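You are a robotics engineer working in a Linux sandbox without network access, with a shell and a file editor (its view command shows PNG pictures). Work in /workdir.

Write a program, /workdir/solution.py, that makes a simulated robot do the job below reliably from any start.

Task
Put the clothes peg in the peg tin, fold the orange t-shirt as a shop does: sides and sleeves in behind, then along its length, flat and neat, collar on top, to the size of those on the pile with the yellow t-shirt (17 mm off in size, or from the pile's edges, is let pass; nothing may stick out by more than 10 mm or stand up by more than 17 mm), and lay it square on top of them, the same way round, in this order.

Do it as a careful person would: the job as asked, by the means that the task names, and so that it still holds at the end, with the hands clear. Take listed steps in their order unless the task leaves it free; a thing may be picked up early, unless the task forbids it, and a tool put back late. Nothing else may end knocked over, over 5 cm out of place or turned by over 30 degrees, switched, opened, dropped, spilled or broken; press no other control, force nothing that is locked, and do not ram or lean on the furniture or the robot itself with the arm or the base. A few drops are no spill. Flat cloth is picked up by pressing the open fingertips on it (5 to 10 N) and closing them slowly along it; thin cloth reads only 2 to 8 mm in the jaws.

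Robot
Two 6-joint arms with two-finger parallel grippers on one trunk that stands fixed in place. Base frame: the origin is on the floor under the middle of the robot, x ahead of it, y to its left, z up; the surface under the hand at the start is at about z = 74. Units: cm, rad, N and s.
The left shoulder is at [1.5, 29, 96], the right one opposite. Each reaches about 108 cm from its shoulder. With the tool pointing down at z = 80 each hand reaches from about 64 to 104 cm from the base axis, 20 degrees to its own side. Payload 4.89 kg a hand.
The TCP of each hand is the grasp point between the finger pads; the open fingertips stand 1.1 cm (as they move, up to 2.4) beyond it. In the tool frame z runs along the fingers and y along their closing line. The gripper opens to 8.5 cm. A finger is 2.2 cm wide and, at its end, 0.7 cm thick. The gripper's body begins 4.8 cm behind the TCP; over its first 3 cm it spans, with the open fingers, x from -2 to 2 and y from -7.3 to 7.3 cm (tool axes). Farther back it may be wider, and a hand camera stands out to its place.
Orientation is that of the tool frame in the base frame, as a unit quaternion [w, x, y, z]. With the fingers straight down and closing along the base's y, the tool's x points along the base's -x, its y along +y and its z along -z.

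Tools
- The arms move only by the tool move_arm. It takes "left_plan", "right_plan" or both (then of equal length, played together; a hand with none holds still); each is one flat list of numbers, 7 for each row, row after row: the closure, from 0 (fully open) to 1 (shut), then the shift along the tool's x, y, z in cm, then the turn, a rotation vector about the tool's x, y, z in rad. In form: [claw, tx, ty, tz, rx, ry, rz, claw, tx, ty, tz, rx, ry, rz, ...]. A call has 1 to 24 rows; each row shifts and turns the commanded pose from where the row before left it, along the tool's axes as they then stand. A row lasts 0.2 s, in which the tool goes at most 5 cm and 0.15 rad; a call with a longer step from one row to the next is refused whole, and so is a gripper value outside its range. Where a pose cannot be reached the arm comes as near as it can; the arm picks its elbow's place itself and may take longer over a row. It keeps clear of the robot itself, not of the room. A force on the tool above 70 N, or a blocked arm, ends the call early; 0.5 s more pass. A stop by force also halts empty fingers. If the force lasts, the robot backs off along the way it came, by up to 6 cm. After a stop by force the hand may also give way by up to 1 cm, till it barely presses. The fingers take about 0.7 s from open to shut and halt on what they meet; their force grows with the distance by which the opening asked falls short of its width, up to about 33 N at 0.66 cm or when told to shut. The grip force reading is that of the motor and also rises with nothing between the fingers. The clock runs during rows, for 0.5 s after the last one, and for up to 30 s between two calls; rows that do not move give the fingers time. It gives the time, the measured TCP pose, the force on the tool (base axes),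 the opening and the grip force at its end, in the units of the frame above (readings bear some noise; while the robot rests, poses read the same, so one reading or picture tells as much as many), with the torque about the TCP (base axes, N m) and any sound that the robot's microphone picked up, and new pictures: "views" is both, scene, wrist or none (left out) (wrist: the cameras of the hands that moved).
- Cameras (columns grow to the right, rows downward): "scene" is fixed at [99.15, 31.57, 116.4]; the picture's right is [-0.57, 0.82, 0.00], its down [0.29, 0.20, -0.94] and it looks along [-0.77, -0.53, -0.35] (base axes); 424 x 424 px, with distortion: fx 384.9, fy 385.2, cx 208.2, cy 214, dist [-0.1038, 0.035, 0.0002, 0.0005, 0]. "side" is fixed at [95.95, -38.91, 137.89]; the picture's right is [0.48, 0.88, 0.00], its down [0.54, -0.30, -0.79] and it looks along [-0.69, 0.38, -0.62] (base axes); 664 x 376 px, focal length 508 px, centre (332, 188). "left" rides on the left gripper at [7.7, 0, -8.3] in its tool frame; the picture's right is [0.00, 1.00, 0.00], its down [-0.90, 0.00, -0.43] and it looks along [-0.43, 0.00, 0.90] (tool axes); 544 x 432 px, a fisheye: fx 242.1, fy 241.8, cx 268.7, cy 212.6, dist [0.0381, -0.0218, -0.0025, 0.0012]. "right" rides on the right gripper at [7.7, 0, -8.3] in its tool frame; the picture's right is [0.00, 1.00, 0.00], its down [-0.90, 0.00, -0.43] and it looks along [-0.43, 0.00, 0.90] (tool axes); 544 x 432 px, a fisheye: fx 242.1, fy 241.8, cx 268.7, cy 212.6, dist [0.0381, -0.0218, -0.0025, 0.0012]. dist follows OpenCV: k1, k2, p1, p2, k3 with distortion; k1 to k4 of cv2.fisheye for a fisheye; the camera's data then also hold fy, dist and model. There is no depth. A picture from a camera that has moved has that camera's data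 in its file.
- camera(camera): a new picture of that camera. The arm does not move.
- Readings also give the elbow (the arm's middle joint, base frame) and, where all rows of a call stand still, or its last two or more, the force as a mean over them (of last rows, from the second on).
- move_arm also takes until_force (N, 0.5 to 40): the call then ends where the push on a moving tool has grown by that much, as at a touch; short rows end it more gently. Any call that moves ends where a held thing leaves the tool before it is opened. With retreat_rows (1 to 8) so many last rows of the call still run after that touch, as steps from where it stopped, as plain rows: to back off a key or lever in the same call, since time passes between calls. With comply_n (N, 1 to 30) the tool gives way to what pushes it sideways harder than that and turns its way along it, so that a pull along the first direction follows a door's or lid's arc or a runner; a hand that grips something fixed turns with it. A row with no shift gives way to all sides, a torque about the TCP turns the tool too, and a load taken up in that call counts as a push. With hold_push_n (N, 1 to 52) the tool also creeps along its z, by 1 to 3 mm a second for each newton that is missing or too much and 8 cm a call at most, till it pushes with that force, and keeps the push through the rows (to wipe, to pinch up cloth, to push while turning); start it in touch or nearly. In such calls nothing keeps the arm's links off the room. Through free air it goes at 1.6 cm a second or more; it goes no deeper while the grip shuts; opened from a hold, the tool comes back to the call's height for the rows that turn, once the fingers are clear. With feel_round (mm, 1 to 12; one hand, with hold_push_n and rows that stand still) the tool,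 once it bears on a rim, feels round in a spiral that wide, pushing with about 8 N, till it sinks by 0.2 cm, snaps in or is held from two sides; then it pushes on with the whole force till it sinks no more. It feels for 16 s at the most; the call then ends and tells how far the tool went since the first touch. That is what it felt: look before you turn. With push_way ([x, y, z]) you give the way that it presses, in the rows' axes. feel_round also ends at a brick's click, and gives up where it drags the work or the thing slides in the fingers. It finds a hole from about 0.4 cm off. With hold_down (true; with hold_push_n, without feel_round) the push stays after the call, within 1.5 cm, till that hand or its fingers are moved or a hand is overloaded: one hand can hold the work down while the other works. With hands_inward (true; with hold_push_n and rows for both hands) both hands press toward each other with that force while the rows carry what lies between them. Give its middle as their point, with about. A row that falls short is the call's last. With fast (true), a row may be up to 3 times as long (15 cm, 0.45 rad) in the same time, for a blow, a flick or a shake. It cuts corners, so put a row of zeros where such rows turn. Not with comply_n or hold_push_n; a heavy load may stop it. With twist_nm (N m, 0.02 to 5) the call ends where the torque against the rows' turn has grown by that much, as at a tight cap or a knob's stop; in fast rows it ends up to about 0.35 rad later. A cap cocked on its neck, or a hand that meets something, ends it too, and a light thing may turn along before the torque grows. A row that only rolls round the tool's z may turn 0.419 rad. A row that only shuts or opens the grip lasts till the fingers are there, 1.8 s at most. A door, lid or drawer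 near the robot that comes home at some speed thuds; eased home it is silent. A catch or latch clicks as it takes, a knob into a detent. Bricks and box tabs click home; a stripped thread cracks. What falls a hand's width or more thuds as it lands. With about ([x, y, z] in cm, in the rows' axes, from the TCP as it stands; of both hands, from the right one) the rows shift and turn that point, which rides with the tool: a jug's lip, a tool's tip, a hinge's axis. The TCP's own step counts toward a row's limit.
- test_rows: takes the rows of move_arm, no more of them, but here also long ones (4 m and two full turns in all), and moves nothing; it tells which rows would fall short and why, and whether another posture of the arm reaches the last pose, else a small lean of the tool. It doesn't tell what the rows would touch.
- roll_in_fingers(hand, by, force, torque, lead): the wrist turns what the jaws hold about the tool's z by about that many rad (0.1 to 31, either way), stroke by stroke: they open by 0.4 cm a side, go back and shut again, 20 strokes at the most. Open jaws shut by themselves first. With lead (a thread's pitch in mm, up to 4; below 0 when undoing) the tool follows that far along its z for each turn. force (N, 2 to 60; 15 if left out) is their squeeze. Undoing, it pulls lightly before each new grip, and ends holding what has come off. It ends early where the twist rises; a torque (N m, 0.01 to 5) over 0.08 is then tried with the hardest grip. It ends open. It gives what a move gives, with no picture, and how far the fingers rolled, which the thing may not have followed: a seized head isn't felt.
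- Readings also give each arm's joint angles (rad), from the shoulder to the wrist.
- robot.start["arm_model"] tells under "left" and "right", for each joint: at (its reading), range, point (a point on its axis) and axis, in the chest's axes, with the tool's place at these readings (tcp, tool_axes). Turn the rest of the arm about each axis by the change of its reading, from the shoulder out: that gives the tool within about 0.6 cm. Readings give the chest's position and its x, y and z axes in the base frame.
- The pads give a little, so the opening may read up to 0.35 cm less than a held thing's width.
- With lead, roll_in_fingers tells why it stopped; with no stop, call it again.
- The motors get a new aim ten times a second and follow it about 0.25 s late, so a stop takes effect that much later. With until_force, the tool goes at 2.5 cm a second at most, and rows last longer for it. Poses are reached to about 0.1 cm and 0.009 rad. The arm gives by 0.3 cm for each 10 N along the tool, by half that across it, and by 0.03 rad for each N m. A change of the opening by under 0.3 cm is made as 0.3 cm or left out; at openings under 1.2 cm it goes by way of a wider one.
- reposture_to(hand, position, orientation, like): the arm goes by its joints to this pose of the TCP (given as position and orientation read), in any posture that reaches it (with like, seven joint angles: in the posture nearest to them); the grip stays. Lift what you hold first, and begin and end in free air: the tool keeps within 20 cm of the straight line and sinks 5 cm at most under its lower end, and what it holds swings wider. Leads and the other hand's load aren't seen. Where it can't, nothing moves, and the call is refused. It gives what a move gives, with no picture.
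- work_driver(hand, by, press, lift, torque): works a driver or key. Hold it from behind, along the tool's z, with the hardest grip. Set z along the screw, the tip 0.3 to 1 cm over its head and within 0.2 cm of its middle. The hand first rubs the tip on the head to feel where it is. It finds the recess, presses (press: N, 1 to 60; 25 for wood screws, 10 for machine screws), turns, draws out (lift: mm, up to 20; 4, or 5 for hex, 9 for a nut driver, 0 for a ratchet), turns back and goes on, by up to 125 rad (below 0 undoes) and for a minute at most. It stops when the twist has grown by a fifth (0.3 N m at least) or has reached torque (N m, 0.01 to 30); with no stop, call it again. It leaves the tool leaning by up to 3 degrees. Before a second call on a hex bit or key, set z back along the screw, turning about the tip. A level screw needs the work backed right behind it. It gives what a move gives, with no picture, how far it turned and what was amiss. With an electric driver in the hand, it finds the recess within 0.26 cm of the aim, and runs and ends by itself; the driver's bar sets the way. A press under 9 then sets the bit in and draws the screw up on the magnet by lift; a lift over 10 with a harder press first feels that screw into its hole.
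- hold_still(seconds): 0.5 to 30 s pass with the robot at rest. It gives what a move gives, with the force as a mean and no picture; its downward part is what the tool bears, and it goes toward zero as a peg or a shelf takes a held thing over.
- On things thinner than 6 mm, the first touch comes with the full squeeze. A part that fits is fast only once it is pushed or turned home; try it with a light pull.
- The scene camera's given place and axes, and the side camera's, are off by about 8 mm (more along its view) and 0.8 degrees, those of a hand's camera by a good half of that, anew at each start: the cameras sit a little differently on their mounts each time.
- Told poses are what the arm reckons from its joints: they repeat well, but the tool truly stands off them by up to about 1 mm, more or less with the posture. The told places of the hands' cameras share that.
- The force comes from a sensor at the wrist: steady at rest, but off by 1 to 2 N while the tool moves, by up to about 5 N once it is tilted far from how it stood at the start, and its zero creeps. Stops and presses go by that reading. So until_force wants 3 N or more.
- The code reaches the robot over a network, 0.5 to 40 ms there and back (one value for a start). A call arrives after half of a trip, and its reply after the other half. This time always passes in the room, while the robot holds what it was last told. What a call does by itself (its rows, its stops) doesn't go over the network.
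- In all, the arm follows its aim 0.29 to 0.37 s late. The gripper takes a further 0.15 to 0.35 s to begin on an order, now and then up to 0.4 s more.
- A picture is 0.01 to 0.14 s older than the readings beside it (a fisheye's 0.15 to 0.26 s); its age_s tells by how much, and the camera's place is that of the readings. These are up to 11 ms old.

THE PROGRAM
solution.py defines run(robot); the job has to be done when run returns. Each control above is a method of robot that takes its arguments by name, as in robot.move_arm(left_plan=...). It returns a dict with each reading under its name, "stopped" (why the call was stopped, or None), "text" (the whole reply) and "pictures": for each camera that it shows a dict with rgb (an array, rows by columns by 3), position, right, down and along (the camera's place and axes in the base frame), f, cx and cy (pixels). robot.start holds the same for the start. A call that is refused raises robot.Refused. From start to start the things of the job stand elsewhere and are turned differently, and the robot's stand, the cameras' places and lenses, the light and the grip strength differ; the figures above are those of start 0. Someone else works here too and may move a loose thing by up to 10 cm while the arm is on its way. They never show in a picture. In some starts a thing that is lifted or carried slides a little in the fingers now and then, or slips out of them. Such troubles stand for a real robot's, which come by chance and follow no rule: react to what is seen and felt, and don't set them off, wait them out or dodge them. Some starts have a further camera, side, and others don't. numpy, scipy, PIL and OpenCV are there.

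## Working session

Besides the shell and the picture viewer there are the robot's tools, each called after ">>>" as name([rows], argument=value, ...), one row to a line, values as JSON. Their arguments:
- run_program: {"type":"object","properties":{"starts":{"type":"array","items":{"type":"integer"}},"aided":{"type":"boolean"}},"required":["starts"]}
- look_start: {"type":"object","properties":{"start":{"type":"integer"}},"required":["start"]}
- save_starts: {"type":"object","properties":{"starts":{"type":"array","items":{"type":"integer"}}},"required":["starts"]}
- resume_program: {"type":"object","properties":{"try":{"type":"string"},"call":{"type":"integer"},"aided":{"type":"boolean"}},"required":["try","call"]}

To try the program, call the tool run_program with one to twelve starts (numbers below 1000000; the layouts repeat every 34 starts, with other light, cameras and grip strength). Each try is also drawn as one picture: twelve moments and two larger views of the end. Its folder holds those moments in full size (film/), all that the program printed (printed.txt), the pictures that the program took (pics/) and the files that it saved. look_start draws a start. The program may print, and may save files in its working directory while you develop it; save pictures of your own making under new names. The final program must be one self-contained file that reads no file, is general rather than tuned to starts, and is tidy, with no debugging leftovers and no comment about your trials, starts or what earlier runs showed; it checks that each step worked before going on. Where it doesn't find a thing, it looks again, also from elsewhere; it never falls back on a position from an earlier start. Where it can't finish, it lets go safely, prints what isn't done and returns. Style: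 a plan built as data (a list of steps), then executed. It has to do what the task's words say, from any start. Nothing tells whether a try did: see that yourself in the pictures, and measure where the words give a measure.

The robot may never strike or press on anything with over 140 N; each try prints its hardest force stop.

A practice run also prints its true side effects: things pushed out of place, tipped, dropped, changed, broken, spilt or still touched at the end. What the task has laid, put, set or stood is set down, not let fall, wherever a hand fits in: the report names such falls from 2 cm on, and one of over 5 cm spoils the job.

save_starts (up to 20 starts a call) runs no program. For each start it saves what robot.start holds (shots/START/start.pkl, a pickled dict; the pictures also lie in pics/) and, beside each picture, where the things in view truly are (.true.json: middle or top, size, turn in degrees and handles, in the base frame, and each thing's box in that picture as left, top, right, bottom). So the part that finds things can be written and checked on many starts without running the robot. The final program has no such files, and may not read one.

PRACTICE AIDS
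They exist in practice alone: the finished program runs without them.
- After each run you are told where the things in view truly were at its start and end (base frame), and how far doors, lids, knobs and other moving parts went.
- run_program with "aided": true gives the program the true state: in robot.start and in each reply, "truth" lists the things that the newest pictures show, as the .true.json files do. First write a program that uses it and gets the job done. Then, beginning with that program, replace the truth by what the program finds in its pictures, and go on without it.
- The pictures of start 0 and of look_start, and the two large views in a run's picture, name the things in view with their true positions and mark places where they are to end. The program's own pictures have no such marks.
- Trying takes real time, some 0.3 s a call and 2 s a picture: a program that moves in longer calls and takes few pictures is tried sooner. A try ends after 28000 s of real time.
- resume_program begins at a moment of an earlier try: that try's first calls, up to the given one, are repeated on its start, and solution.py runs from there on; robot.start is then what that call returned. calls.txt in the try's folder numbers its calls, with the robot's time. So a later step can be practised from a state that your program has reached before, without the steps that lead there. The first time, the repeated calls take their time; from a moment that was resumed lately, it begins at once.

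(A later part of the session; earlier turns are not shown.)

>>> run_program(starts=[38,42,44,49,50,54,59,60,65,66], aided=true)

```text
start 38: the program ran to its end; ended at 69 s after 34 calls; force stops 0; side effects: none; picture: runs/024_start38/film.png
truly, at the start (base frame, cm): clothes peg middle [59.5, -7.7, 74.8], turned 80.0 degrees; peg tin top [61.4, 18.3, 74.4], turned -97.0 degrees; orange t-shirt middle [76.0, -21.2, 77.2], its own corners (two of the hem, then the upper outer ends) [[68.5, -23.8, 74.1], [75.3, -21.0, 74.1], [83.5, -29.4, 74.1], [68.7, -15.3, 74.1]], the middle of its top edge [84.7, -21.1, 74.5], 21% lying open; peg tin middle [61.4, 18.3, 76.0], turned -97.0 degrees; folded yellow t-shirt middle [84.4, 7.4, 77.1], turned -104.0 degrees; folded blue t-shirt middle [85.3, 7.4, 75.0], turned -106.0 degrees; mug middle [85.0, 43.0, 80.7], turned -70.0 degrees
truly, at the end (base frame, cm): clothes peg middle [61.5, 18.3, 75.2], turned 166.0 degrees; peg tin top [61.4, 18.3, 74.4], turned -97.0 degrees; orange t-shirt middle [76.0, -21.2, 77.2], its own corners (two of the hem, then the upper outer ends) [[68.5, -23.8, 74.1], [75.3, -21.0, 74.1], [83.5, -29.4, 74.1], [68.7, -15.3, 74.1]], the middle of its top edge [84.7, -21.1, 74.5], 21% lying open; peg tin middle [61.4, 18.3, 76.0], turned -97.0 degrees; folded yellow t-shirt middle [84.4, 7.4, 77.1], turned -104.0 degrees; folded blue t-shirt middle [85.3, 7.4, 75.0], turned -106.0 degrees; mug middle [85.0, 43.0, 80.7], turned -70.0 degrees
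truly, parts that move: kettle switch turns from 0 (shut) to 14 (open) degrees: 0 at the start, 0 to 0 on the way, 0 at the end
edge F([52.7, -18.7],0.0) P(F([84.5, 7.7],-12.5),[21.7, 17.4, 77.9])

start 42: the program ran to its end; ended at 62 s after 32 calls; force stops 0; side effects: none; picture: runs/024_start42/film.png
truly, at the start (base frame, cm): clothes peg middle [60.2, 3.3, 74.8], turned -14.0 degrees; peg tin top [61.7, 29.8, 74.4], turned -83.0 degrees; orange t-shirt middle [80.0, -10.3, 77.2], its own corners (two of the hem, then the upper outer ends) [[72.0, -10.1, 74.1], [79.3, -9.9, 74.1], [84.1, -20.5, 74.1], [75.1, -2.2, 74.1]], the middle of its top edge [88.2, -13.2, 74.5], 21% lying open; peg tin middle [61.7, 29.8, 76.0], turned -83.0 degrees; folded yellow t-shirt middle [85.2, 18.2, 77.1], turned -82.0 degrees; folded blue t-shirt middle [86.3, 19.2, 75.0], turned -85.0 degrees; mug middle [85.0, 53.0, 80.7], turned -70.0 degrees
truly, at the end (base frame, cm): clothes peg middle [61.7, 29.9, 75.2], turned -14.0 degrees; peg tin top [61.7, 29.8, 74.4], turned -83.0 degrees; orange t-shirt middle [80.0, -10.3, 77.2], its own corners (two of the hem, then the upper outer ends) [[72.0, -10.1, 74.1], [79.3, -9.9, 74.1], [84.1, -20.5, 74.1], [75.1, -2.2, 74.1]], the middle of its top edge [88.2, -13.2, 74.5], 21% lying open; peg tin middle [61.7, 29.8, 76.0], turned -83.0 degrees; folded yellow t-shirt middle [85.2, 18.2, 77.1], turned -82.0 degrees; folded blue t-shirt middle [86.3, 19.2, 75.0], turned -85.0 degrees; mug middle [85.0, 53.0, 80.7], turned -70.0 degrees
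truly, parts that move: kettle switch turns from 0 (shut) to 14 (open) degrees: 0 at the start, 0 to 0 on the way, 0 at the end
edge F([52.8, -10.8],0.0) P(F([85.2, 18.2],8.7),[21.6, 18.1, 77.7])

start 44: the program ran to its end; ended at 66 s after 32 calls; force stops 0; side effects: none; picture: runs/024_start44/film.png
truly, at the start (base frame, cm): clothes peg middle [66.1, 0.9, 74.8], turned 25.0 degrees; peg tin top [67.5, 14.3, 74.4], turned -85.0 degrees; orange t-shirt middle [72.0, -23.3, 77.2], its own corners (two of the hem, then the upper outer ends) [[64.3, -21.4, 74.1], [71.4, -22.8, 74.1], [73.8, -34.2, 74.1], [69.0, -14.3, 74.1]], the middle of its top edge [79.3, -27.9, 74.5], 20% lying open; peg tin middle [67.5, 14.3, 76.0], turned -85.0 degrees
truly, at the end (base frame, cm): clothes peg middle [67.8, 14.3, 75.2], turned -15.0 degrees; peg tin top [67.5, 14.3, 74.4], turned -85.0 degrees; orange t-shirt middle [72.0, -23.3, 77.2], its own corners (two of the hem, then the upper outer ends) [[64.3, -21.4, 74.1], [71.4, -22.8, 74.1], [73.8, -34.2, 74.1], [69.0, -14.3, 74.1]], the middle of its top edge [79.3, -27.9, 74.5], 20% lying open; peg tin middle [67.5, 14.3, 76.0], turned -85.0 degrees; folded yellow t-shirt middle [90.8, 3.7, 77.1], turned -96.0 degrees; folded blue t-shirt middle [91.8, 3.4, 75.0], turned -98.0 degrees; mug middle [90.0, 38.0, 80.7], turned -70.0 degrees
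truly, parts that move: kettle switch turns from 0 (shut) to 14 (open) degrees: 0 at the start, 0 to 0 on the way, 0 at the end
edge F([57.6, -23.7],0.0) P(F([90.5, 3.8],-5.8),[21.7, 17.3, 78.0])

start 49: the program ran to its end; ended at 64 s after 32 calls; force stops 0; side effects: none; picture: runs/024_start49/film.png
truly, at the start (base frame, cm): clothes peg middle [73.4, 30.8, 74.8], turned -98.0 degrees; peg tin top [60.6, 38.6, 74.4], turned -80.0 degrees; orange t-shirt middle [73.3, 5.9, 77.2], its own corners (two of the hem, then the upper outer ends) [[65.3, 6.1, 74.1], [72.6, 6.3, 74.1], [77.4, -4.3, 74.1], [68.4, 14.0, 74.1]], the middle of its top edge [81.4, 3.0, 74.5], 21% lying open; peg tin middle [60.6, 38.6, 76.0], turned -80.0 degrees
truly, at the end (base frame, cm): clothes peg middle [61.0, 38.7, 75.2], turned -15.0 degrees; peg tin top [60.6, 38.6, 74.4], turned -80.0 degrees; orange t-shirt middle [73.3, 5.9, 77.2], its own corners (two of the hem, then the upper outer ends) [[65.3, 6.1, 74.1], [72.6, 6.3, 74.1], [77.4, -4.3, 74.1], [68.4, 14.0, 74.1]], the middle of its top edge [81.4, 3.0, 74.5], 21% lying open; peg tin middle [60.6, 38.6, 76.0], turned -80.0 degrees; folded yellow t-shirt middle [89.9, 26.0, 77.1], turned -80.0 degrees; folded blue t-shirt middle [91.0, 27.2, 75.0], turned -82.0 degrees; mug middle [85.0, 63.0, 80.7], turned -70.0 degrees
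truly, parts that move: kettle switch turns from 0 (shut) to 14 (open) degrees: 0 at the start, 0 to 0 on the way, 0 at the end
edge F([53.0, 5.8],0.0) P(F([89.4, 26.2],11.0),[21.5, 16.7, 78.0])

start 50: the program ran to its end; ended at 63 s after 32 calls; force stops 0; side effects: none; picture: runs/024_start50/film.png
truly, at the start (base frame, cm): clothes peg middle [61.2, -1.9, 74.8], turned 22.0 degrees; peg tin top [56.3, 14.9, 74.4], turned -102.0 degrees; orange t-shirt middle [70.0, -20.2, 77.2], its own corners (two of the hem, then the upper outer ends) [[62.7, -23.4, 74.1], [69.2, -20.1, 74.1], [78.0, -27.7, 74.1], [62.1, -14.9, 74.1]], the middle of its top edge [78.6, -19.4, 74.5], 20% lying open; peg tin middle [56.3, 14.9, 76.0], turned -102.0 degrees; mug middle [80.0, 38.0, 80.7], turned -70.0 degrees
truly, at the end (base frame, cm): clothes peg middle [56.5, 14.9, 75.2], turned -14.0 degrees; peg tin top [56.3, 14.9, 74.4], turned -102.0 degrees; orange t-shirt middle [70.0, -20.2, 77.2], its own corners (two of the hem, then the upper outer ends) [[62.7, -23.4, 74.1], [69.2, -20.1, 74.1], [78.0, -27.7, 74.1], [62.1, -14.9, 74.1]], the middle of its top edge [78.6, -19.4, 74.5], 20% lying open; peg tin middle [56.3, 14.9, 76.0], turned -102.0 degrees; mug middle [80.0, 38.0, 80.7], turned -70.0 degrees; folded yellow t-shirt middle [87.3, -0.4, 77.1], turned -103.0 degrees; folded blue t-shirt middle [88.3, -0.4, 75.0], turned -106.0 degrees
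truly, parts that move: kettle switch turns from 0 (shut) to 14 (open) degrees: 0 at the start, 0 to 0 on the way, 0 at the end
edge F([47.9, -20.4],0.0) P(F([87.0, -0.3],-12.0),[21.7, 17.3, 77.6])

start 54: the program ran to its end; ended at 65 s after 32 calls; force stops 0; side effects: none; picture: runs/024_start54/film.png
truly, at the start (base frame, cm): clothes peg middle [70.5, -10.3, 74.8], turned -18.0 degrees; peg tin top [73.5, 8.3, 74.4], turned -76.0 degrees; orange t-shirt middle [85.7, -29.7, 77.2], its own corners (two of the hem, then the upper outer ends) [[78.0, -31.6, 74.1], [85.0, -29.5, 74.1], [92.4, -38.5, 74.1], [78.9, -23.2, 74.1]], the middle of its top edge [94.4, -30.4, 74.5], 20% lying open; peg tin middle [73.5, 8.3, 76.0], turned -76.0 degrees
truly, at the end (base frame, cm): clothes peg middle [73.6, 8.1, 75.2], turned -16.0 degrees; peg tin top [73.5, 8.3, 74.4], turned -76.0 degrees; orange t-shirt middle [85.7, -29.7, 77.2], its own corners (two of the hem, then the upper outer ends) [[78.0, -31.6, 74.1], [85.0, -29.5, 74.1], [92.4, -38.5, 74.1], [78.9, -23.2, 74.1]], the middle of its top edge [94.4, -30.4, 74.5], 20% lying open; peg tin middle [73.5, 8.3, 76.0], turned -76.0 degrees; mug middle [95.0, 33.0, 80.7], turned -70.0 degrees; folded yellow t-shirt middle [103.5, -7.5, 77.1], turned -56.0 degrees; folded blue t-shirt middle [104.0, -6.9, 75.0], turned -58.0 degrees; kettle switch middle [109.3, 32.3, 79.8], turned to 0.0 degrees (shut 0.0, open 14.0)
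truly, parts that move: kettle switch turns from 0 (shut) to 14 (open) degrees: 0 at the start, 0 to 0 on the way, 0 at the end
edge F([62.8, -30.0],0.0) P(F([103.2, -8.0],35.4),[21.6, 17.3, 78.2])

start 59: the program ran to its end; ended at 63 s after 32 calls; force stops 0; side effects: none; picture: runs/024_start59/film.png
truly, at the start (base frame, cm): clothes peg middle [67.9, 29.9, 74.8], turned -46.0 degrees; peg tin top [63.8, 49.3, 74.4], turned -92.0 degrees; orange t-shirt middle [70.2, 14.8, 77.2], its own corners (two of the hem, then the upper outer ends) [[62.6, 12.4, 74.1], [69.4, 15.0, 74.1], [77.4, 6.4, 74.1], [62.9, 20.9, 74.1]], the middle of its top edge [78.8, 14.7, 74.5], 20% lying open; peg tin middle [63.8, 49.3, 76.0], turned -92.0 degrees
truly, at the end (base frame, cm): clothes peg middle [63.9, 49.2, 75.2], turned -15.0 degrees; peg tin top [63.8, 49.3, 74.4], turned -92.0 degrees; orange t-shirt middle [70.2, 14.8, 77.2], its own corners (two of the hem, then the upper outer ends) [[62.6, 12.4, 74.1], [69.4, 15.0, 74.1], [77.4, 6.4, 74.1], [62.9, 20.9, 74.1]], the middle of its top edge [78.8, 14.7, 74.5], 20% lying open; peg tin middle [63.8, 49.3, 76.0], turned -92.0 degrees; folded yellow t-shirt middle [91.8, 34.7, 77.1], turned -113.0 degrees; mug middle [85.0, 73.0, 80.7], turned -70.0 degrees; folded blue t-shirt middle [92.7, 35.2, 75.0], turned -115.0 degrees
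truly, parts that move: kettle switch turns from 0 (shut) to 14 (open) degrees: 0 at the start, 0 to 0 on the way, 0 at the end
edge F([52.7, 14.5],0.0) P(F([92.0, 34.9],-23.1),[22.0, 17.9, 77.3])

start 60: the program ran to its end; ended at 64 s after 32 calls; force stops 0; side effects: none; picture: runs/024_start60/film.png
truly, at the start (base frame, cm): clothes peg middle [69.4, 25.1, 74.8], turned -34.0 degrees; peg tin top [56.5, 33.7, 74.4], turned -88.0 degrees; orange t-shirt middle [69.5, 0.5, 77.2], its own corners (two of the hem, then the upper outer ends) [[61.5, 0.7, 74.1], [68.8, 0.9, 74.1], [73.6, -9.7, 74.1], [64.6, 8.6, 74.1]], the middle of its top edge [77.6, -2.4, 74.5], 21% lying open; peg tin middle [56.5, 33.7, 76.0], turned -88.0 degrees; mug middle [80.0, 58.0, 80.7], turned -70.0 degrees; folded yellow t-shirt middle [88.4, 15.8, 77.1], turned -94.0 degrees
truly, at the end (base frame, cm): clothes peg middle [56.8, 33.4, 75.2], turned -15.0 degrees; peg tin top [56.5, 33.7, 74.4], turned -88.0 degrees; orange t-shirt middle [69.5, 0.5, 77.2], its own corners (two of the hem, then the upper outer ends) [[61.5, 0.7, 74.1], [68.8, 0.9, 74.1], [73.6, -9.7, 74.1], [64.6, 8.6, 74.1]], the middle of its top edge [77.6, -2.4, 74.5], 21% lying open; peg tin middle [56.5, 33.7, 76.0], turned -88.0 degrees; mug middle [80.0, 58.0, 80.7], turned -70.0 degrees; folded yellow t-shirt middle [88.4, 15.8, 77.1], turned -94.0 degrees; folded blue t-shirt middle [89.4, 15.8, 75.0], turned -97.0 degrees; kettle switch middle [94.3, 57.3, 79.8], turned to 0.0 degrees (shut 0.0, open 14.0)
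truly, parts that move: kettle switch turns from 0 (shut) to 14 (open) degrees: 0 at the start, 0 to 0 on the way, 0 at the end
edge F([47.6, 0.2],0.0) P(F([88.1, 15.6],-3.5),[21.8, 17.5, 77.9])

start 65: the program ran to its end; ended at 63 s after 32 calls; force stops 0; side effects: none; picture: runs/024_start65/film.png
truly, at the start (base frame, cm): clothes peg middle [86.5, 8.8, 74.8], turned 10.0 degrees; peg tin top [78.1, 25.4, 74.4], turned -90.0 degrees; orange t-shirt middle [86.9, -19.5, 77.2], its own corners (two of the hem, then the upper outer ends) [[79.0, -20.2, 74.1], [86.2, -19.1, 74.1], [92.1, -29.2, 74.1], [81.1, -11.9, 74.1]], the middle of its top edge [95.3, -21.5, 74.5], 21% lying open; peg tin middle [78.1, 25.4, 76.0], turned -90.0 degrees
truly, at the end (base frame, cm): clothes peg middle [78.2, 25.4, 75.2], turned -15.0 degrees; peg tin top [78.1, 25.4, 74.4], turned -90.0 degrees; orange t-shirt middle [86.9, -19.5, 77.2], its own corners (two of the hem, then the upper outer ends) [[79.0, -20.2, 74.1], [86.2, -19.1, 74.1], [92.1, -29.2, 74.1], [81.1, -11.9, 74.1]], the middle of its top edge [95.3, -21.5, 74.5], 21% lying open; peg tin middle [78.1, 25.4, 76.0], turned -90.0 degrees; mug middle [100.0, 48.0, 80.7], turned -70.0 degrees; folded yellow t-shirt middle [108.0, 11.8, 77.1], turned -69.0 degrees; folded blue t-shirt middle [108.9, 12.7, 75.0], turned -72.0 degrees; kettle switch middle [114.3, 47.3, 79.8], turned to 0.0 degrees (shut 0.0, open 14.0)
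truly, parts that move: kettle switch turns from 0 (shut) to 14 (open) degrees: 0 at the start, 0 to 0 on the way, 0 at the end
edge F([67.9, -19.8],0.0) P(F([108.0, 11.8],22.1),[21.6, 17.5, 77.7])

start 66: the program ran to its end; ended at 66 s after 32 calls; force stops 0; side effects: none; picture: runs/024_start66/film.png
truly, at the start (base frame, cm): clothes peg middle [67.9, 12.8, 74.8], turned -9.0 degrees; peg tin top [65.1, 25.2, 74.4], turned -87.0 degrees; orange t-shirt middle [82.3, -13.1, 77.2], its own corners (two of the hem, then the upper outer ends) [[74.5, -11.7, 74.1], [81.7, -12.6, 74.1], [84.9, -23.8, 74.1], [78.7, -4.3, 74.1]], the middle of its top edge [90.0, -17.2, 74.5], 21% lying open; peg tin middle [65.1, 25.2, 76.0], turned -87.0 degrees; folded yellow t-shirt middle [88.2, 18.1, 77.1], turned -98.0 degrees; folded blue t-shirt middle [89.2, 17.7, 75.0], turned -100.0 degrees
truly, at the end (base frame, cm): clothes peg middle [65.3, 25.1, 75.2], turned -14.0 degrees; peg tin top [65.1, 25.2, 74.4], turned -87.0 degrees; orange t-shirt middle [82.3, -13.1, 77.2], its own corners (two of the hem, then the upper outer ends) [[74.5, -11.7, 74.1], [81.7, -12.6, 74.1], [84.9, -23.8, 74.1], [78.7, -4.3, 74.1]], the middle of its top edge [90.0, -17.2, 74.5], 21% lying open; peg tin middle [65.1, 25.2, 76.0], turned -87.0 degrees; folded yellow t-shirt middle [88.2, 18.1, 77.1], turned -98.0 degrees; folded blue t-shirt middle [89.2, 17.7, 75.0], turned -100.0 degrees; mug middle [90.0, 48.0, 80.7], turned -70.0 degrees
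truly, parts that move: kettle switch turns from 0 (shut) to 14 (open) degrees: 0 at the start, 0 to 0 on the way, 0 at the end
edge F([57.7, -13.5],0.0) P(F([88.4, 18.1],-7.4),[21.7, 18.2, 77.6])
```

```bash
cd /workdir; ls; wc -l src/*.py dev/*.py; cat src/f_steps.py
```

```text
__pycache__
dev
pics
runs
shots
solution.py
src
start0
   224 src/a_arms.py
   174 src/b_pictures.py
   194 src/c_finding.py
    99 src/d_handling.py
   104 src/e_table.py
   291 src/f_steps.py
   154 dev/core.py
    31 dev/devlib.py
    39 dev/dry.py
    13 dev/e1.py
    20 dev/e2.py
    46 dev/e3.py
   149 dev/e4.py
    57 dev/e5.py
    23 dev/e6.py
    28 dev/e7.py
    90 dev/e8.py
    16 dev/e9.py
    20 dev/ends.py
    10 dev/endv.py
    19 dev/fake.py
    39 dev/geo.py
     6 dev/lay.py
    67 dev/lib0.py
    11 dev/m2.py
    12 dev/m3.py
    12 dev/mo.py
    12 dev/mont.py
    24 dev/mounts.py
    77 dev/prim.py
    12 dev/prof.py
    11 dev/pv.py
    15 dev/seq.py
     7 dev/strip.py
    10 dev/summ.py
    18 dev/t_cal.py
   100 dev/tail.py
    10 dev/tops.py
     9 dev/x1.py
    12 dev/x2.py
    28 dev/x3.py
     6 dev/x4.py
     5 dev/x5.py
  2304 total


# ---------------------------------------------------------------- the steps

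def survey(bench):
    """Looks the table over with both hand cameras, sets them right against each other and finds the things."""
    def shirt_in(view):
        shape = find_shirt(bench.colours(view, Grid(bench.shirt, 60, 2), TABLE + 3), bench.shirt)
        return shape and shape.centre

    found = [centre for centre in (shirt_in(bench.view(hand)) for hand in HANDS) if centre is not None]
    bench.shirt = min(found, key=lambda centre: norm(centre - bench.shirt)) if found else bench.search(shirt_in, bench.shirt, "orange shirt")
    stations = [("left", (2, 26), 48, 0), ("left", (0, 8), 34, -100), ("left", (4, 6), 44, 60),
                ("right", (-2, 6), 46, 85), ("right", (12, -16), 48, 0), ("right", (0, -14), 32, -90)]
    pictures = [(hand, bench.look(hand, bench.shirt + offset, height, yaw).picture) for hand, offset, height, yaw in stations]
    bench.mounts = calibrated_mounts(pictures, bench.shirt)
    views = [View(picture, bench.mounts[hand]) for hand, picture in pictures]
    bench.shirt = next(centre for centre in (*map(shirt_in, views[3:]), bench.shirt) if centre is not None)
    bench.edge = find_edge(views, bench.shirt)
    bench.area = Grid(bench.edge.world((25, -5)), 70, 2)
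    bench.free = np.zeros((bench.area.size,) * 2, bool)
    for view in views[:5]:
        bench.note_free(view)

    def sought(finder, z, what):
        grid = Grid(bench.edge.world((25, 15)), 42, 4)
        found = finder([bench.colours(view, grid, z) for view in views[:4]])
        if found is None:
            found = bench.search(lambda view: finder([bench.colours(view, grid, z)]), bench.edge.world((20, 22)), what)
        return found

    bench.pile = sought(find_pile, TABLE + 3.4, "pile")
    bench.tin = sought(lambda plans: next((tin for tin in map(find_tin, plans) if tin is not None), None), TABLE + 3, "peg tin")
    bench.peg = sought(lambda plans: find_peg(plans, bench.shirt), TABLE + 1, "clothes peg")


def see_tin(bench, view):
    return find_tin(bench.colours(view, Grid(bench.tin, 24, 5), TABLE + 3.5))


def peg_is_in_tin(bench):
    def finder(view):
        tin = see_tin(bench, view)
        if tin is None:
            return None
        bench.tin = tin
        colours = bench.colours(view, Grid(tin, 6, 6), TABLE + 1.4)
        wood = (colours.red > -0.2) & (colours.yellow > -0.05) & (norm(colours.grid.places - tin) < 4.6)
        return colours.grid.area(colours.grid.opened(wood, 0.2)) > 3

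    return bench.search(finder, bench.tin, "peg tin", 28)


def take_peg(bench):
    arms = bench.arms

    def finder(view):
        return find_peg([bench.colours(view, Grid(bench.peg.origin, 20, 6), TABLE + 1)], bench.peg.origin)

    bench.peg = bench.search(finder, bench.peg.origin, "clothes peg", 32, "left")
    for _ in range(4):
        hand = "left" if norm(bench.peg.origin - SHOULDER["left"][:2]) < 88 else "right"
        yaw = (bench.peg.angle + 110) % 180 - 110
        arms.travel({hand: (*reachable(hand, at(bench.peg.origin, TABLE + 11), pointing_down(yaw)), 4.4),
                     OTHER[hand]: bench.parked(OTHER[hand], bench.peg.origin)}, rest=1)
        aimed, seen = bench.peg, finder(View(arms.picture(hand), bench.mounts[hand]))
        bench.peg = seen or bench.search(finder, aimed.origin, "clothes peg", 32)
        if seen and norm(seen.origin - aimed.origin) < 1.5:
            break
    axes = pointing_down(yaw + (bench.peg.angle - yaw + 90) % 180 - 90)
    arms.move({hand: [reachable(hand, at(bench.peg.origin, TABLE + 3), axes)]})
    arms.move({hand: [(at(bench.peg.origin, TABLE + 0.35),)]}, until_force=8)
    arms.move({hand: [(None, None, 0.0)]})
    arms.move({hand: [(arms.tip(hand) + 11 * UP,)]})
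    if not 0.9 < arms.width(hand) < 2.4:
        raise Trouble("the peg is not in the jaws")
    return hand


def put_peg_in_tin(bench):
    arms = bench.arms
    if peg_is_in_tin(bench):
        return
    hand = take_peg(bench)
    for _ in range(4):
        aimed = bench.tin
        view = bench.look(hand, aimed, 27, -15 * SIDE[hand], None, park=False)
        seen = see_tin(bench, view)
        if seen is None:
            seen = see_tin(bench, bench.look(hand, aimed, 45, 0, None, park=False))
        if seen is None:
            raise Trouble("the peg tin is not to be seen")
        bench.tin = seen
        if norm(seen - aimed) < 2.5:
            break
    arms.move({hand: [reachable(hand, at(bench.tin, z), arms.axes(hand)) for z in (TABLE + 8, TABLE + 4.5)]})
    arms.move({hand: [(at(bench.tin, TABLE + 0.85),)]}, until_force=5)
    arms.move({hand: [(None, None, 3.4)]})
    arms.move({hand: [(arms.tip(hand) + 10 * UP,)]})
    if not peg_is_in_tin(bench):
        raise Trouble("the peg does not lie in the tin")


def loose_end(shape):
    """A bite at the corner of the cloth that sticks out farthest, along its more open side."""
    rays = shape.outline - shape.centre
    corner = np.argmax(norm(rays) + 0.15 * rays @ heading(-60))
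    tip = shape.outline[corner]
    sides = []
    for way in (1, -1):
        run = np.roll(shape.outline, -corner, 0)[::way]
        near, far = (run[np.argmax(norm(run - tip) * (np.arange(len(run)) > 0) > cm)] for cm in (4, 6.5))
        along = unit(near - tip)
        sides.append((norm(far - shape.centre), tip + 4.0 * along + 1.9 * way * across(along), -along))
    return max(sides, key=lambda side: side[0])[1:]


def stretch_out(bench, shape):
    """Draws the shirt out by a loose end, takes the end that trails, and lays it down taut over the table's edge."""
    arms = bench.arms
    line = bench.room_for([(-4, 13), (10, 14), (25, 12), (45, 4)], [("left", (0, 7)), ("right", (43, 0))],
                          (-90, -80, -70), 2)
    anchor, outward = loose_end(shape)
    pinch(arms, {"right": bite("right", anchor, outward, -40)}, 4.2)
    axes = pointing_down(line.angle)
    arms.move({"right": [reachable("right", at(anchor, TABLE + 24), arms.axes("right")),
                         reachable("right", at(line.origin, TABLE + 50), axes)]}, rest=3)
    arms.move({"right": [reachable("right", at(line.world((ahead, 0)), TABLE + height), axes)
                         for ahead, height in ((0, 43), (21.5, 23), (43, 3.5))]})
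    check_held(arms, ["right"])
    view = bench.look("left", line.world((-3, 3)), 40, line.angle, park=False)
    trail = find_shirt(bench.colours(view, Grid(line.origin, 26, 6), TABLE + 0.8), line.world((8, 0)))
    if trail is None:
        raise Trouble("the trailing end of the shirt is not to be seen")
    local = line.local(trail.outline)
    end = trail.outline[np.argmin(local[:, 0] + np.maximum(0, 4 - local[:, 1]) * 2)]
    pinch(arms, {"left": bite("left", end + 2.0 * line.ahead - 2.1 * line.left, line.left, line.angle)}, 4.2)

    lay = bench.room_for([(0, 17), (16, 17), (22, 24), (28, 23), (39, 19)],
                         [(hand, (37, 15 * SIDE[hand])) for hand in HANDS], (0, 5, -5, 10), -4)
    span = Span(arms)
    span.half = min(span.half, 20.4)
    span.move([(span.frame, TABLE + 22), (lay.moved(8), TABLE + 38), (lay, TABLE + 38)])
    span.tauten(21.8)
    span.move([(lay, TABLE + 30), (lay.moved(13), TABLE + 26), (lay.moved(28), TABLE + 11.6)])
    span.half = 15
    span.move([(lay.moved(37), TABLE + 1.5)])
    let_go(arms, {hand: np.zeros(3) for hand in HANDS}, 4.2)
    bench.shirt = lay.world((24, 0))


HEM_EASE = 0.9
HEM_PATH = ((-3, 45.5), (-3, 39), (33, 6), (39.3, 0.7))


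def lay_by_hem(bench, shape, hem):
    """Lifts the shirt by both corners of its hem and lays it away from the robot."""
    arms = bench.arms
    bites = {}
    for way in (1, -1):
        side = hem.local(shape.edge(hem.world((-4, 0)), way * hem.left))[1] - way * 1.4
        anchor = shape.edge(hem.world((-8, side)), hem.ahead) - 2.2 * hem.ahead
        hand = "left" if way * hem.left[1] > 0 else "right"
        bites[hand] = bite(hand, anchor, hem.ahead, bearing(-way * hem.left))
    lay = bench.room_for(SHIRT_OUTLINE[1:7], [(hand, (ahead, SIDE[hand] * aside)) for hand in HANDS
                                                    for ahead, aside in ((43, 15), (42, 5.5), (2, 5.5))],
                         (0, 8, -8, 16, -16, 24, 32, 40), 2.5)
    pinch(arms, bites, 3.2)
    span = Span(arms)
    hang = lay.moved(HEM_PATH[0][0])
    span.move([(Frame(span.frame.origin - 4 * hem.ahead, span.frame.angle), TABLE + 8), (hang.moved(14), TABLE + 31),
               (hang.moved(4), TABLE + 45.5), (hang, TABLE + 45.5)])
    span.tauten(BODY_HALF + 1)
    span.half -= HEM_EASE
    span.move([(lay.moved(ahead), TABLE + height) for ahead, height in HEM_PATH], rest=1)
    let_go(arms, {hand: at(3 * lay.ahead, 0) for hand in HANDS})
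    bench.shirt = lay.world((21, 0))


def spread_shirt(bench):
    """Brings the shirt to lie flat and face down, with its hem away from the robot."""
    for _ in range(6):
        shape = bench.see_shirt()
        axis, hem = find_flat_shirt(shape), find_hem(shape)
        if axis is not None and abs(axis.angle) < 60 and not shape.face_up:
            bench.axis = axis
            return
        if hem is not None:
            lay_by_hem(bench, shape, hem)
        else:
            stretch_out(bench, shape)
    raise Trouble("the shirt does not lie flat")


def fold_over(bench, anchor, outward, crease, draw, height):
    """Pinches an edge and lays it over a crease so far beside the shirt's middle line, drawn toward the collar by so much."""
    arms, axis = bench.arms, bench.axis
    hand = bench.nearer_hand(anchor)
    grip = bite(hand, anchor, outward, axis.angle)
    arms.travel({OTHER[hand]: bench.parked(OTHER[hand], axis.world((20, 0)))})
    pinch(arms, {hand: grip}, 2.8)
    along, aside = axis.local(anchor)
    target = axis.world((along - draw, 2 * crease - aside))
    middle, spoke = (anchor + target) / 2, (anchor - target) / 2
    yaw = yaw_of(grip.axes)
    mirror = yaw + (2 * (axis.angle - yaw) + 90) % 180 - 90
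    arms.move({hand: [reachable(hand, at(middle + spoke * np.cos(angle), TABLE + np.interp(angle, (0, np.pi), (0.6, height))
                                         + ARC * norm(spoke) * np.sin(angle)), pointing_down(yaw if angle < 1.5 else mirror))
                      for angle in np.radians([30, 60, 90, 120, 150, 180])]}, step=3, rest=1)
    check_held(arms, [hand])
    let_go(arms, {hand: at(-1.5 * unit(spoke), 0.3)})


ARC, HEM_CREASE, SLEEVE_BITE, SLEEVE_DRAW, SLEEVE_CREASE = 0.9, 7.7, 2.8, 3.0, 7.3


def cuff_end(shape, axis, way):
    """A place to pinch a sleeve, near the armpit's end of its outer edge, and the direction out of the cloth there."""
    local = axis.local(shape.outline) * (1, way)
    local = local[local[:, 0] < 25]
    station = np.clip(local[local[:, 1] > local[:, 1].max() - 4.5, 0].max() - SLEEVE_BITE, 11, 16.5)
    ends = [shape.edge(axis.world((station + shift, 0)), way * axis.left) for shift in (-1.2, 0, 1.2)]
    outward = unit(way * axis.left + np.clip(way * (ends[0] - ends[2]) @ axis.left / 2.4, -0.2, 0.4) * axis.ahead)
    return ends[1] - 2.0 * outward, outward


def fold_sides(bench):
    """Folds the sides in by the hem's corners, then the sleeves by their cuffs."""
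    axis, shape = bench.axis, bench.see_shirt()
    for way in (1, -1):
        outward = way * axis.left
        anchor = shape.edge(axis.world((SHIRT_LENGTH - 3, 0)), outward) - 2.0 * outward
        anchor = shape.edge(anchor - 8 * axis.ahead, axis.ahead) - 2.4 * axis.ahead
        fold_over(bench, anchor, outward, way * HEM_CREASE, -0.3, 1.1)
    for way, height in ((1, 1.2), (-1, 1.9)):
        fold_over(bench, *cuff_end(bench.see_shirt(), axis, way), way * SLEEVE_CREASE, SLEEVE_DRAW, height)


HEM_BITE, HEM_SHORT, PACKET_BITE = 1.5, -1.6, 3.5


def fold_length(bench):
    """Takes the hem in both hands and lays it over to the collar."""
    arms = bench.arms
    shape = bench.see_shirt(TABLE + 0.9)
    axis = straightened(shape, bench.axis, (7, 10, 13, 16, 30, 34, 38))
    axis = axis.moved(axis.local(shape.outline)[:, 0].min() - NECK_POINT[0])
    aside = half_widths(shape, axis, [SHIRT_LENGTH - 2.5]).mean() - 2.4
    bites = {hand: bite(hand, shape.edge(axis.world((30, SIDE[hand] * aside)), axis.ahead) - HEM_BITE * axis.ahead, axis.ahead,
                        inward=-0.32 * SIDE[hand] * axis.left) for hand in HANDS}
    pinch(arms, bites, HEM_BITE + 1.2, 0.3)
    span = Span(arms, 20)
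    span.half = norm(bites["left"].anchor - bites["right"].anchor) / 2 + 0.2
    start, end = axis.local(span.frame.origin)[0], HEM_SHORT + HEM_BITE
    middle, radius = (start + end) / 2, (start - end) / 2
    span.move([(axis.moved(middle + radius * np.cos(angle)), TABLE + 1.5 + 0.6 * radius * np.sin(angle))
               for angle in np.radians([30, 60, 90, 120, 150])] + [(axis.moved(end), TABLE + 1.8)], step=3.5, rest=1)
    let_go(arms, {hand: at(-2.5 * axis.ahead, 0) for hand in HANDS})
    bench.axis, bench.shirt = axis, axis.world((10, 0))


def lay_on_pile(bench):
    """Lifts the packet by its fold and lays it on the pile toward the robot, which turns it face up."""
    arms = bench.arms
    bench.see_pile()
    shape = bench.see_shirt(TABLE + 1.1)
    axis = straightened(shape, bench.axis, (6, 9, 12, 15, 18))
    fold = np.mean([axis.local(shape.edge(axis.world((10, aside)), axis.ahead))[0] for aside in (-5, 0, 5)])
    length = fold - axis.local(shape.outline)[:, 0].min() + 1.3
    grip = axis.moved(fold - PACKET_BITE)
    pinch(arms, {hand: bite(hand, grip.world((0, 6.5 * SIDE[hand])), axis.ahead, inward=-0.17 * SIDE[hand] * axis.left)
                 for hand in HANDS}, PACKET_BITE + 1.5, 0.4)
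    span = Span(arms, 12)
    span.half = 6.65
    span.move([(grip.moved(-1.5), TABLE + 7), (grip.moved(-10.5), TABLE + 18), (grip.moved(-13.5), TABLE + 22),
               (grip.moved(-11.5), TABLE + 27)], step=3.5)
    pile, top = bench.pile.frame, bench.pile.top
    span.move([(pile.moved(length / 2), top + length - 1.5)], step=4)
    span.move([(pile.moved(length / 2 - 2.5), top + length - 6), (pile.moved(7.5 - length / 2), top + 3.8),
               (pile.moved(4.3 - length / 2), top + 1.1)], step=3, rest=1)
    let_go(arms, {hand: at(-3.5 * pile.ahead, 0.3) for hand in HANDS})
    bench.shirt = pile.origin


PLAN = [survey, put_peg_in_tin, spread_shirt, fold_sides, fold_length, lay_on_pile]


def run(robot):
    bench = Bench(robot)
    for step in PLAN:
        step(bench)
```

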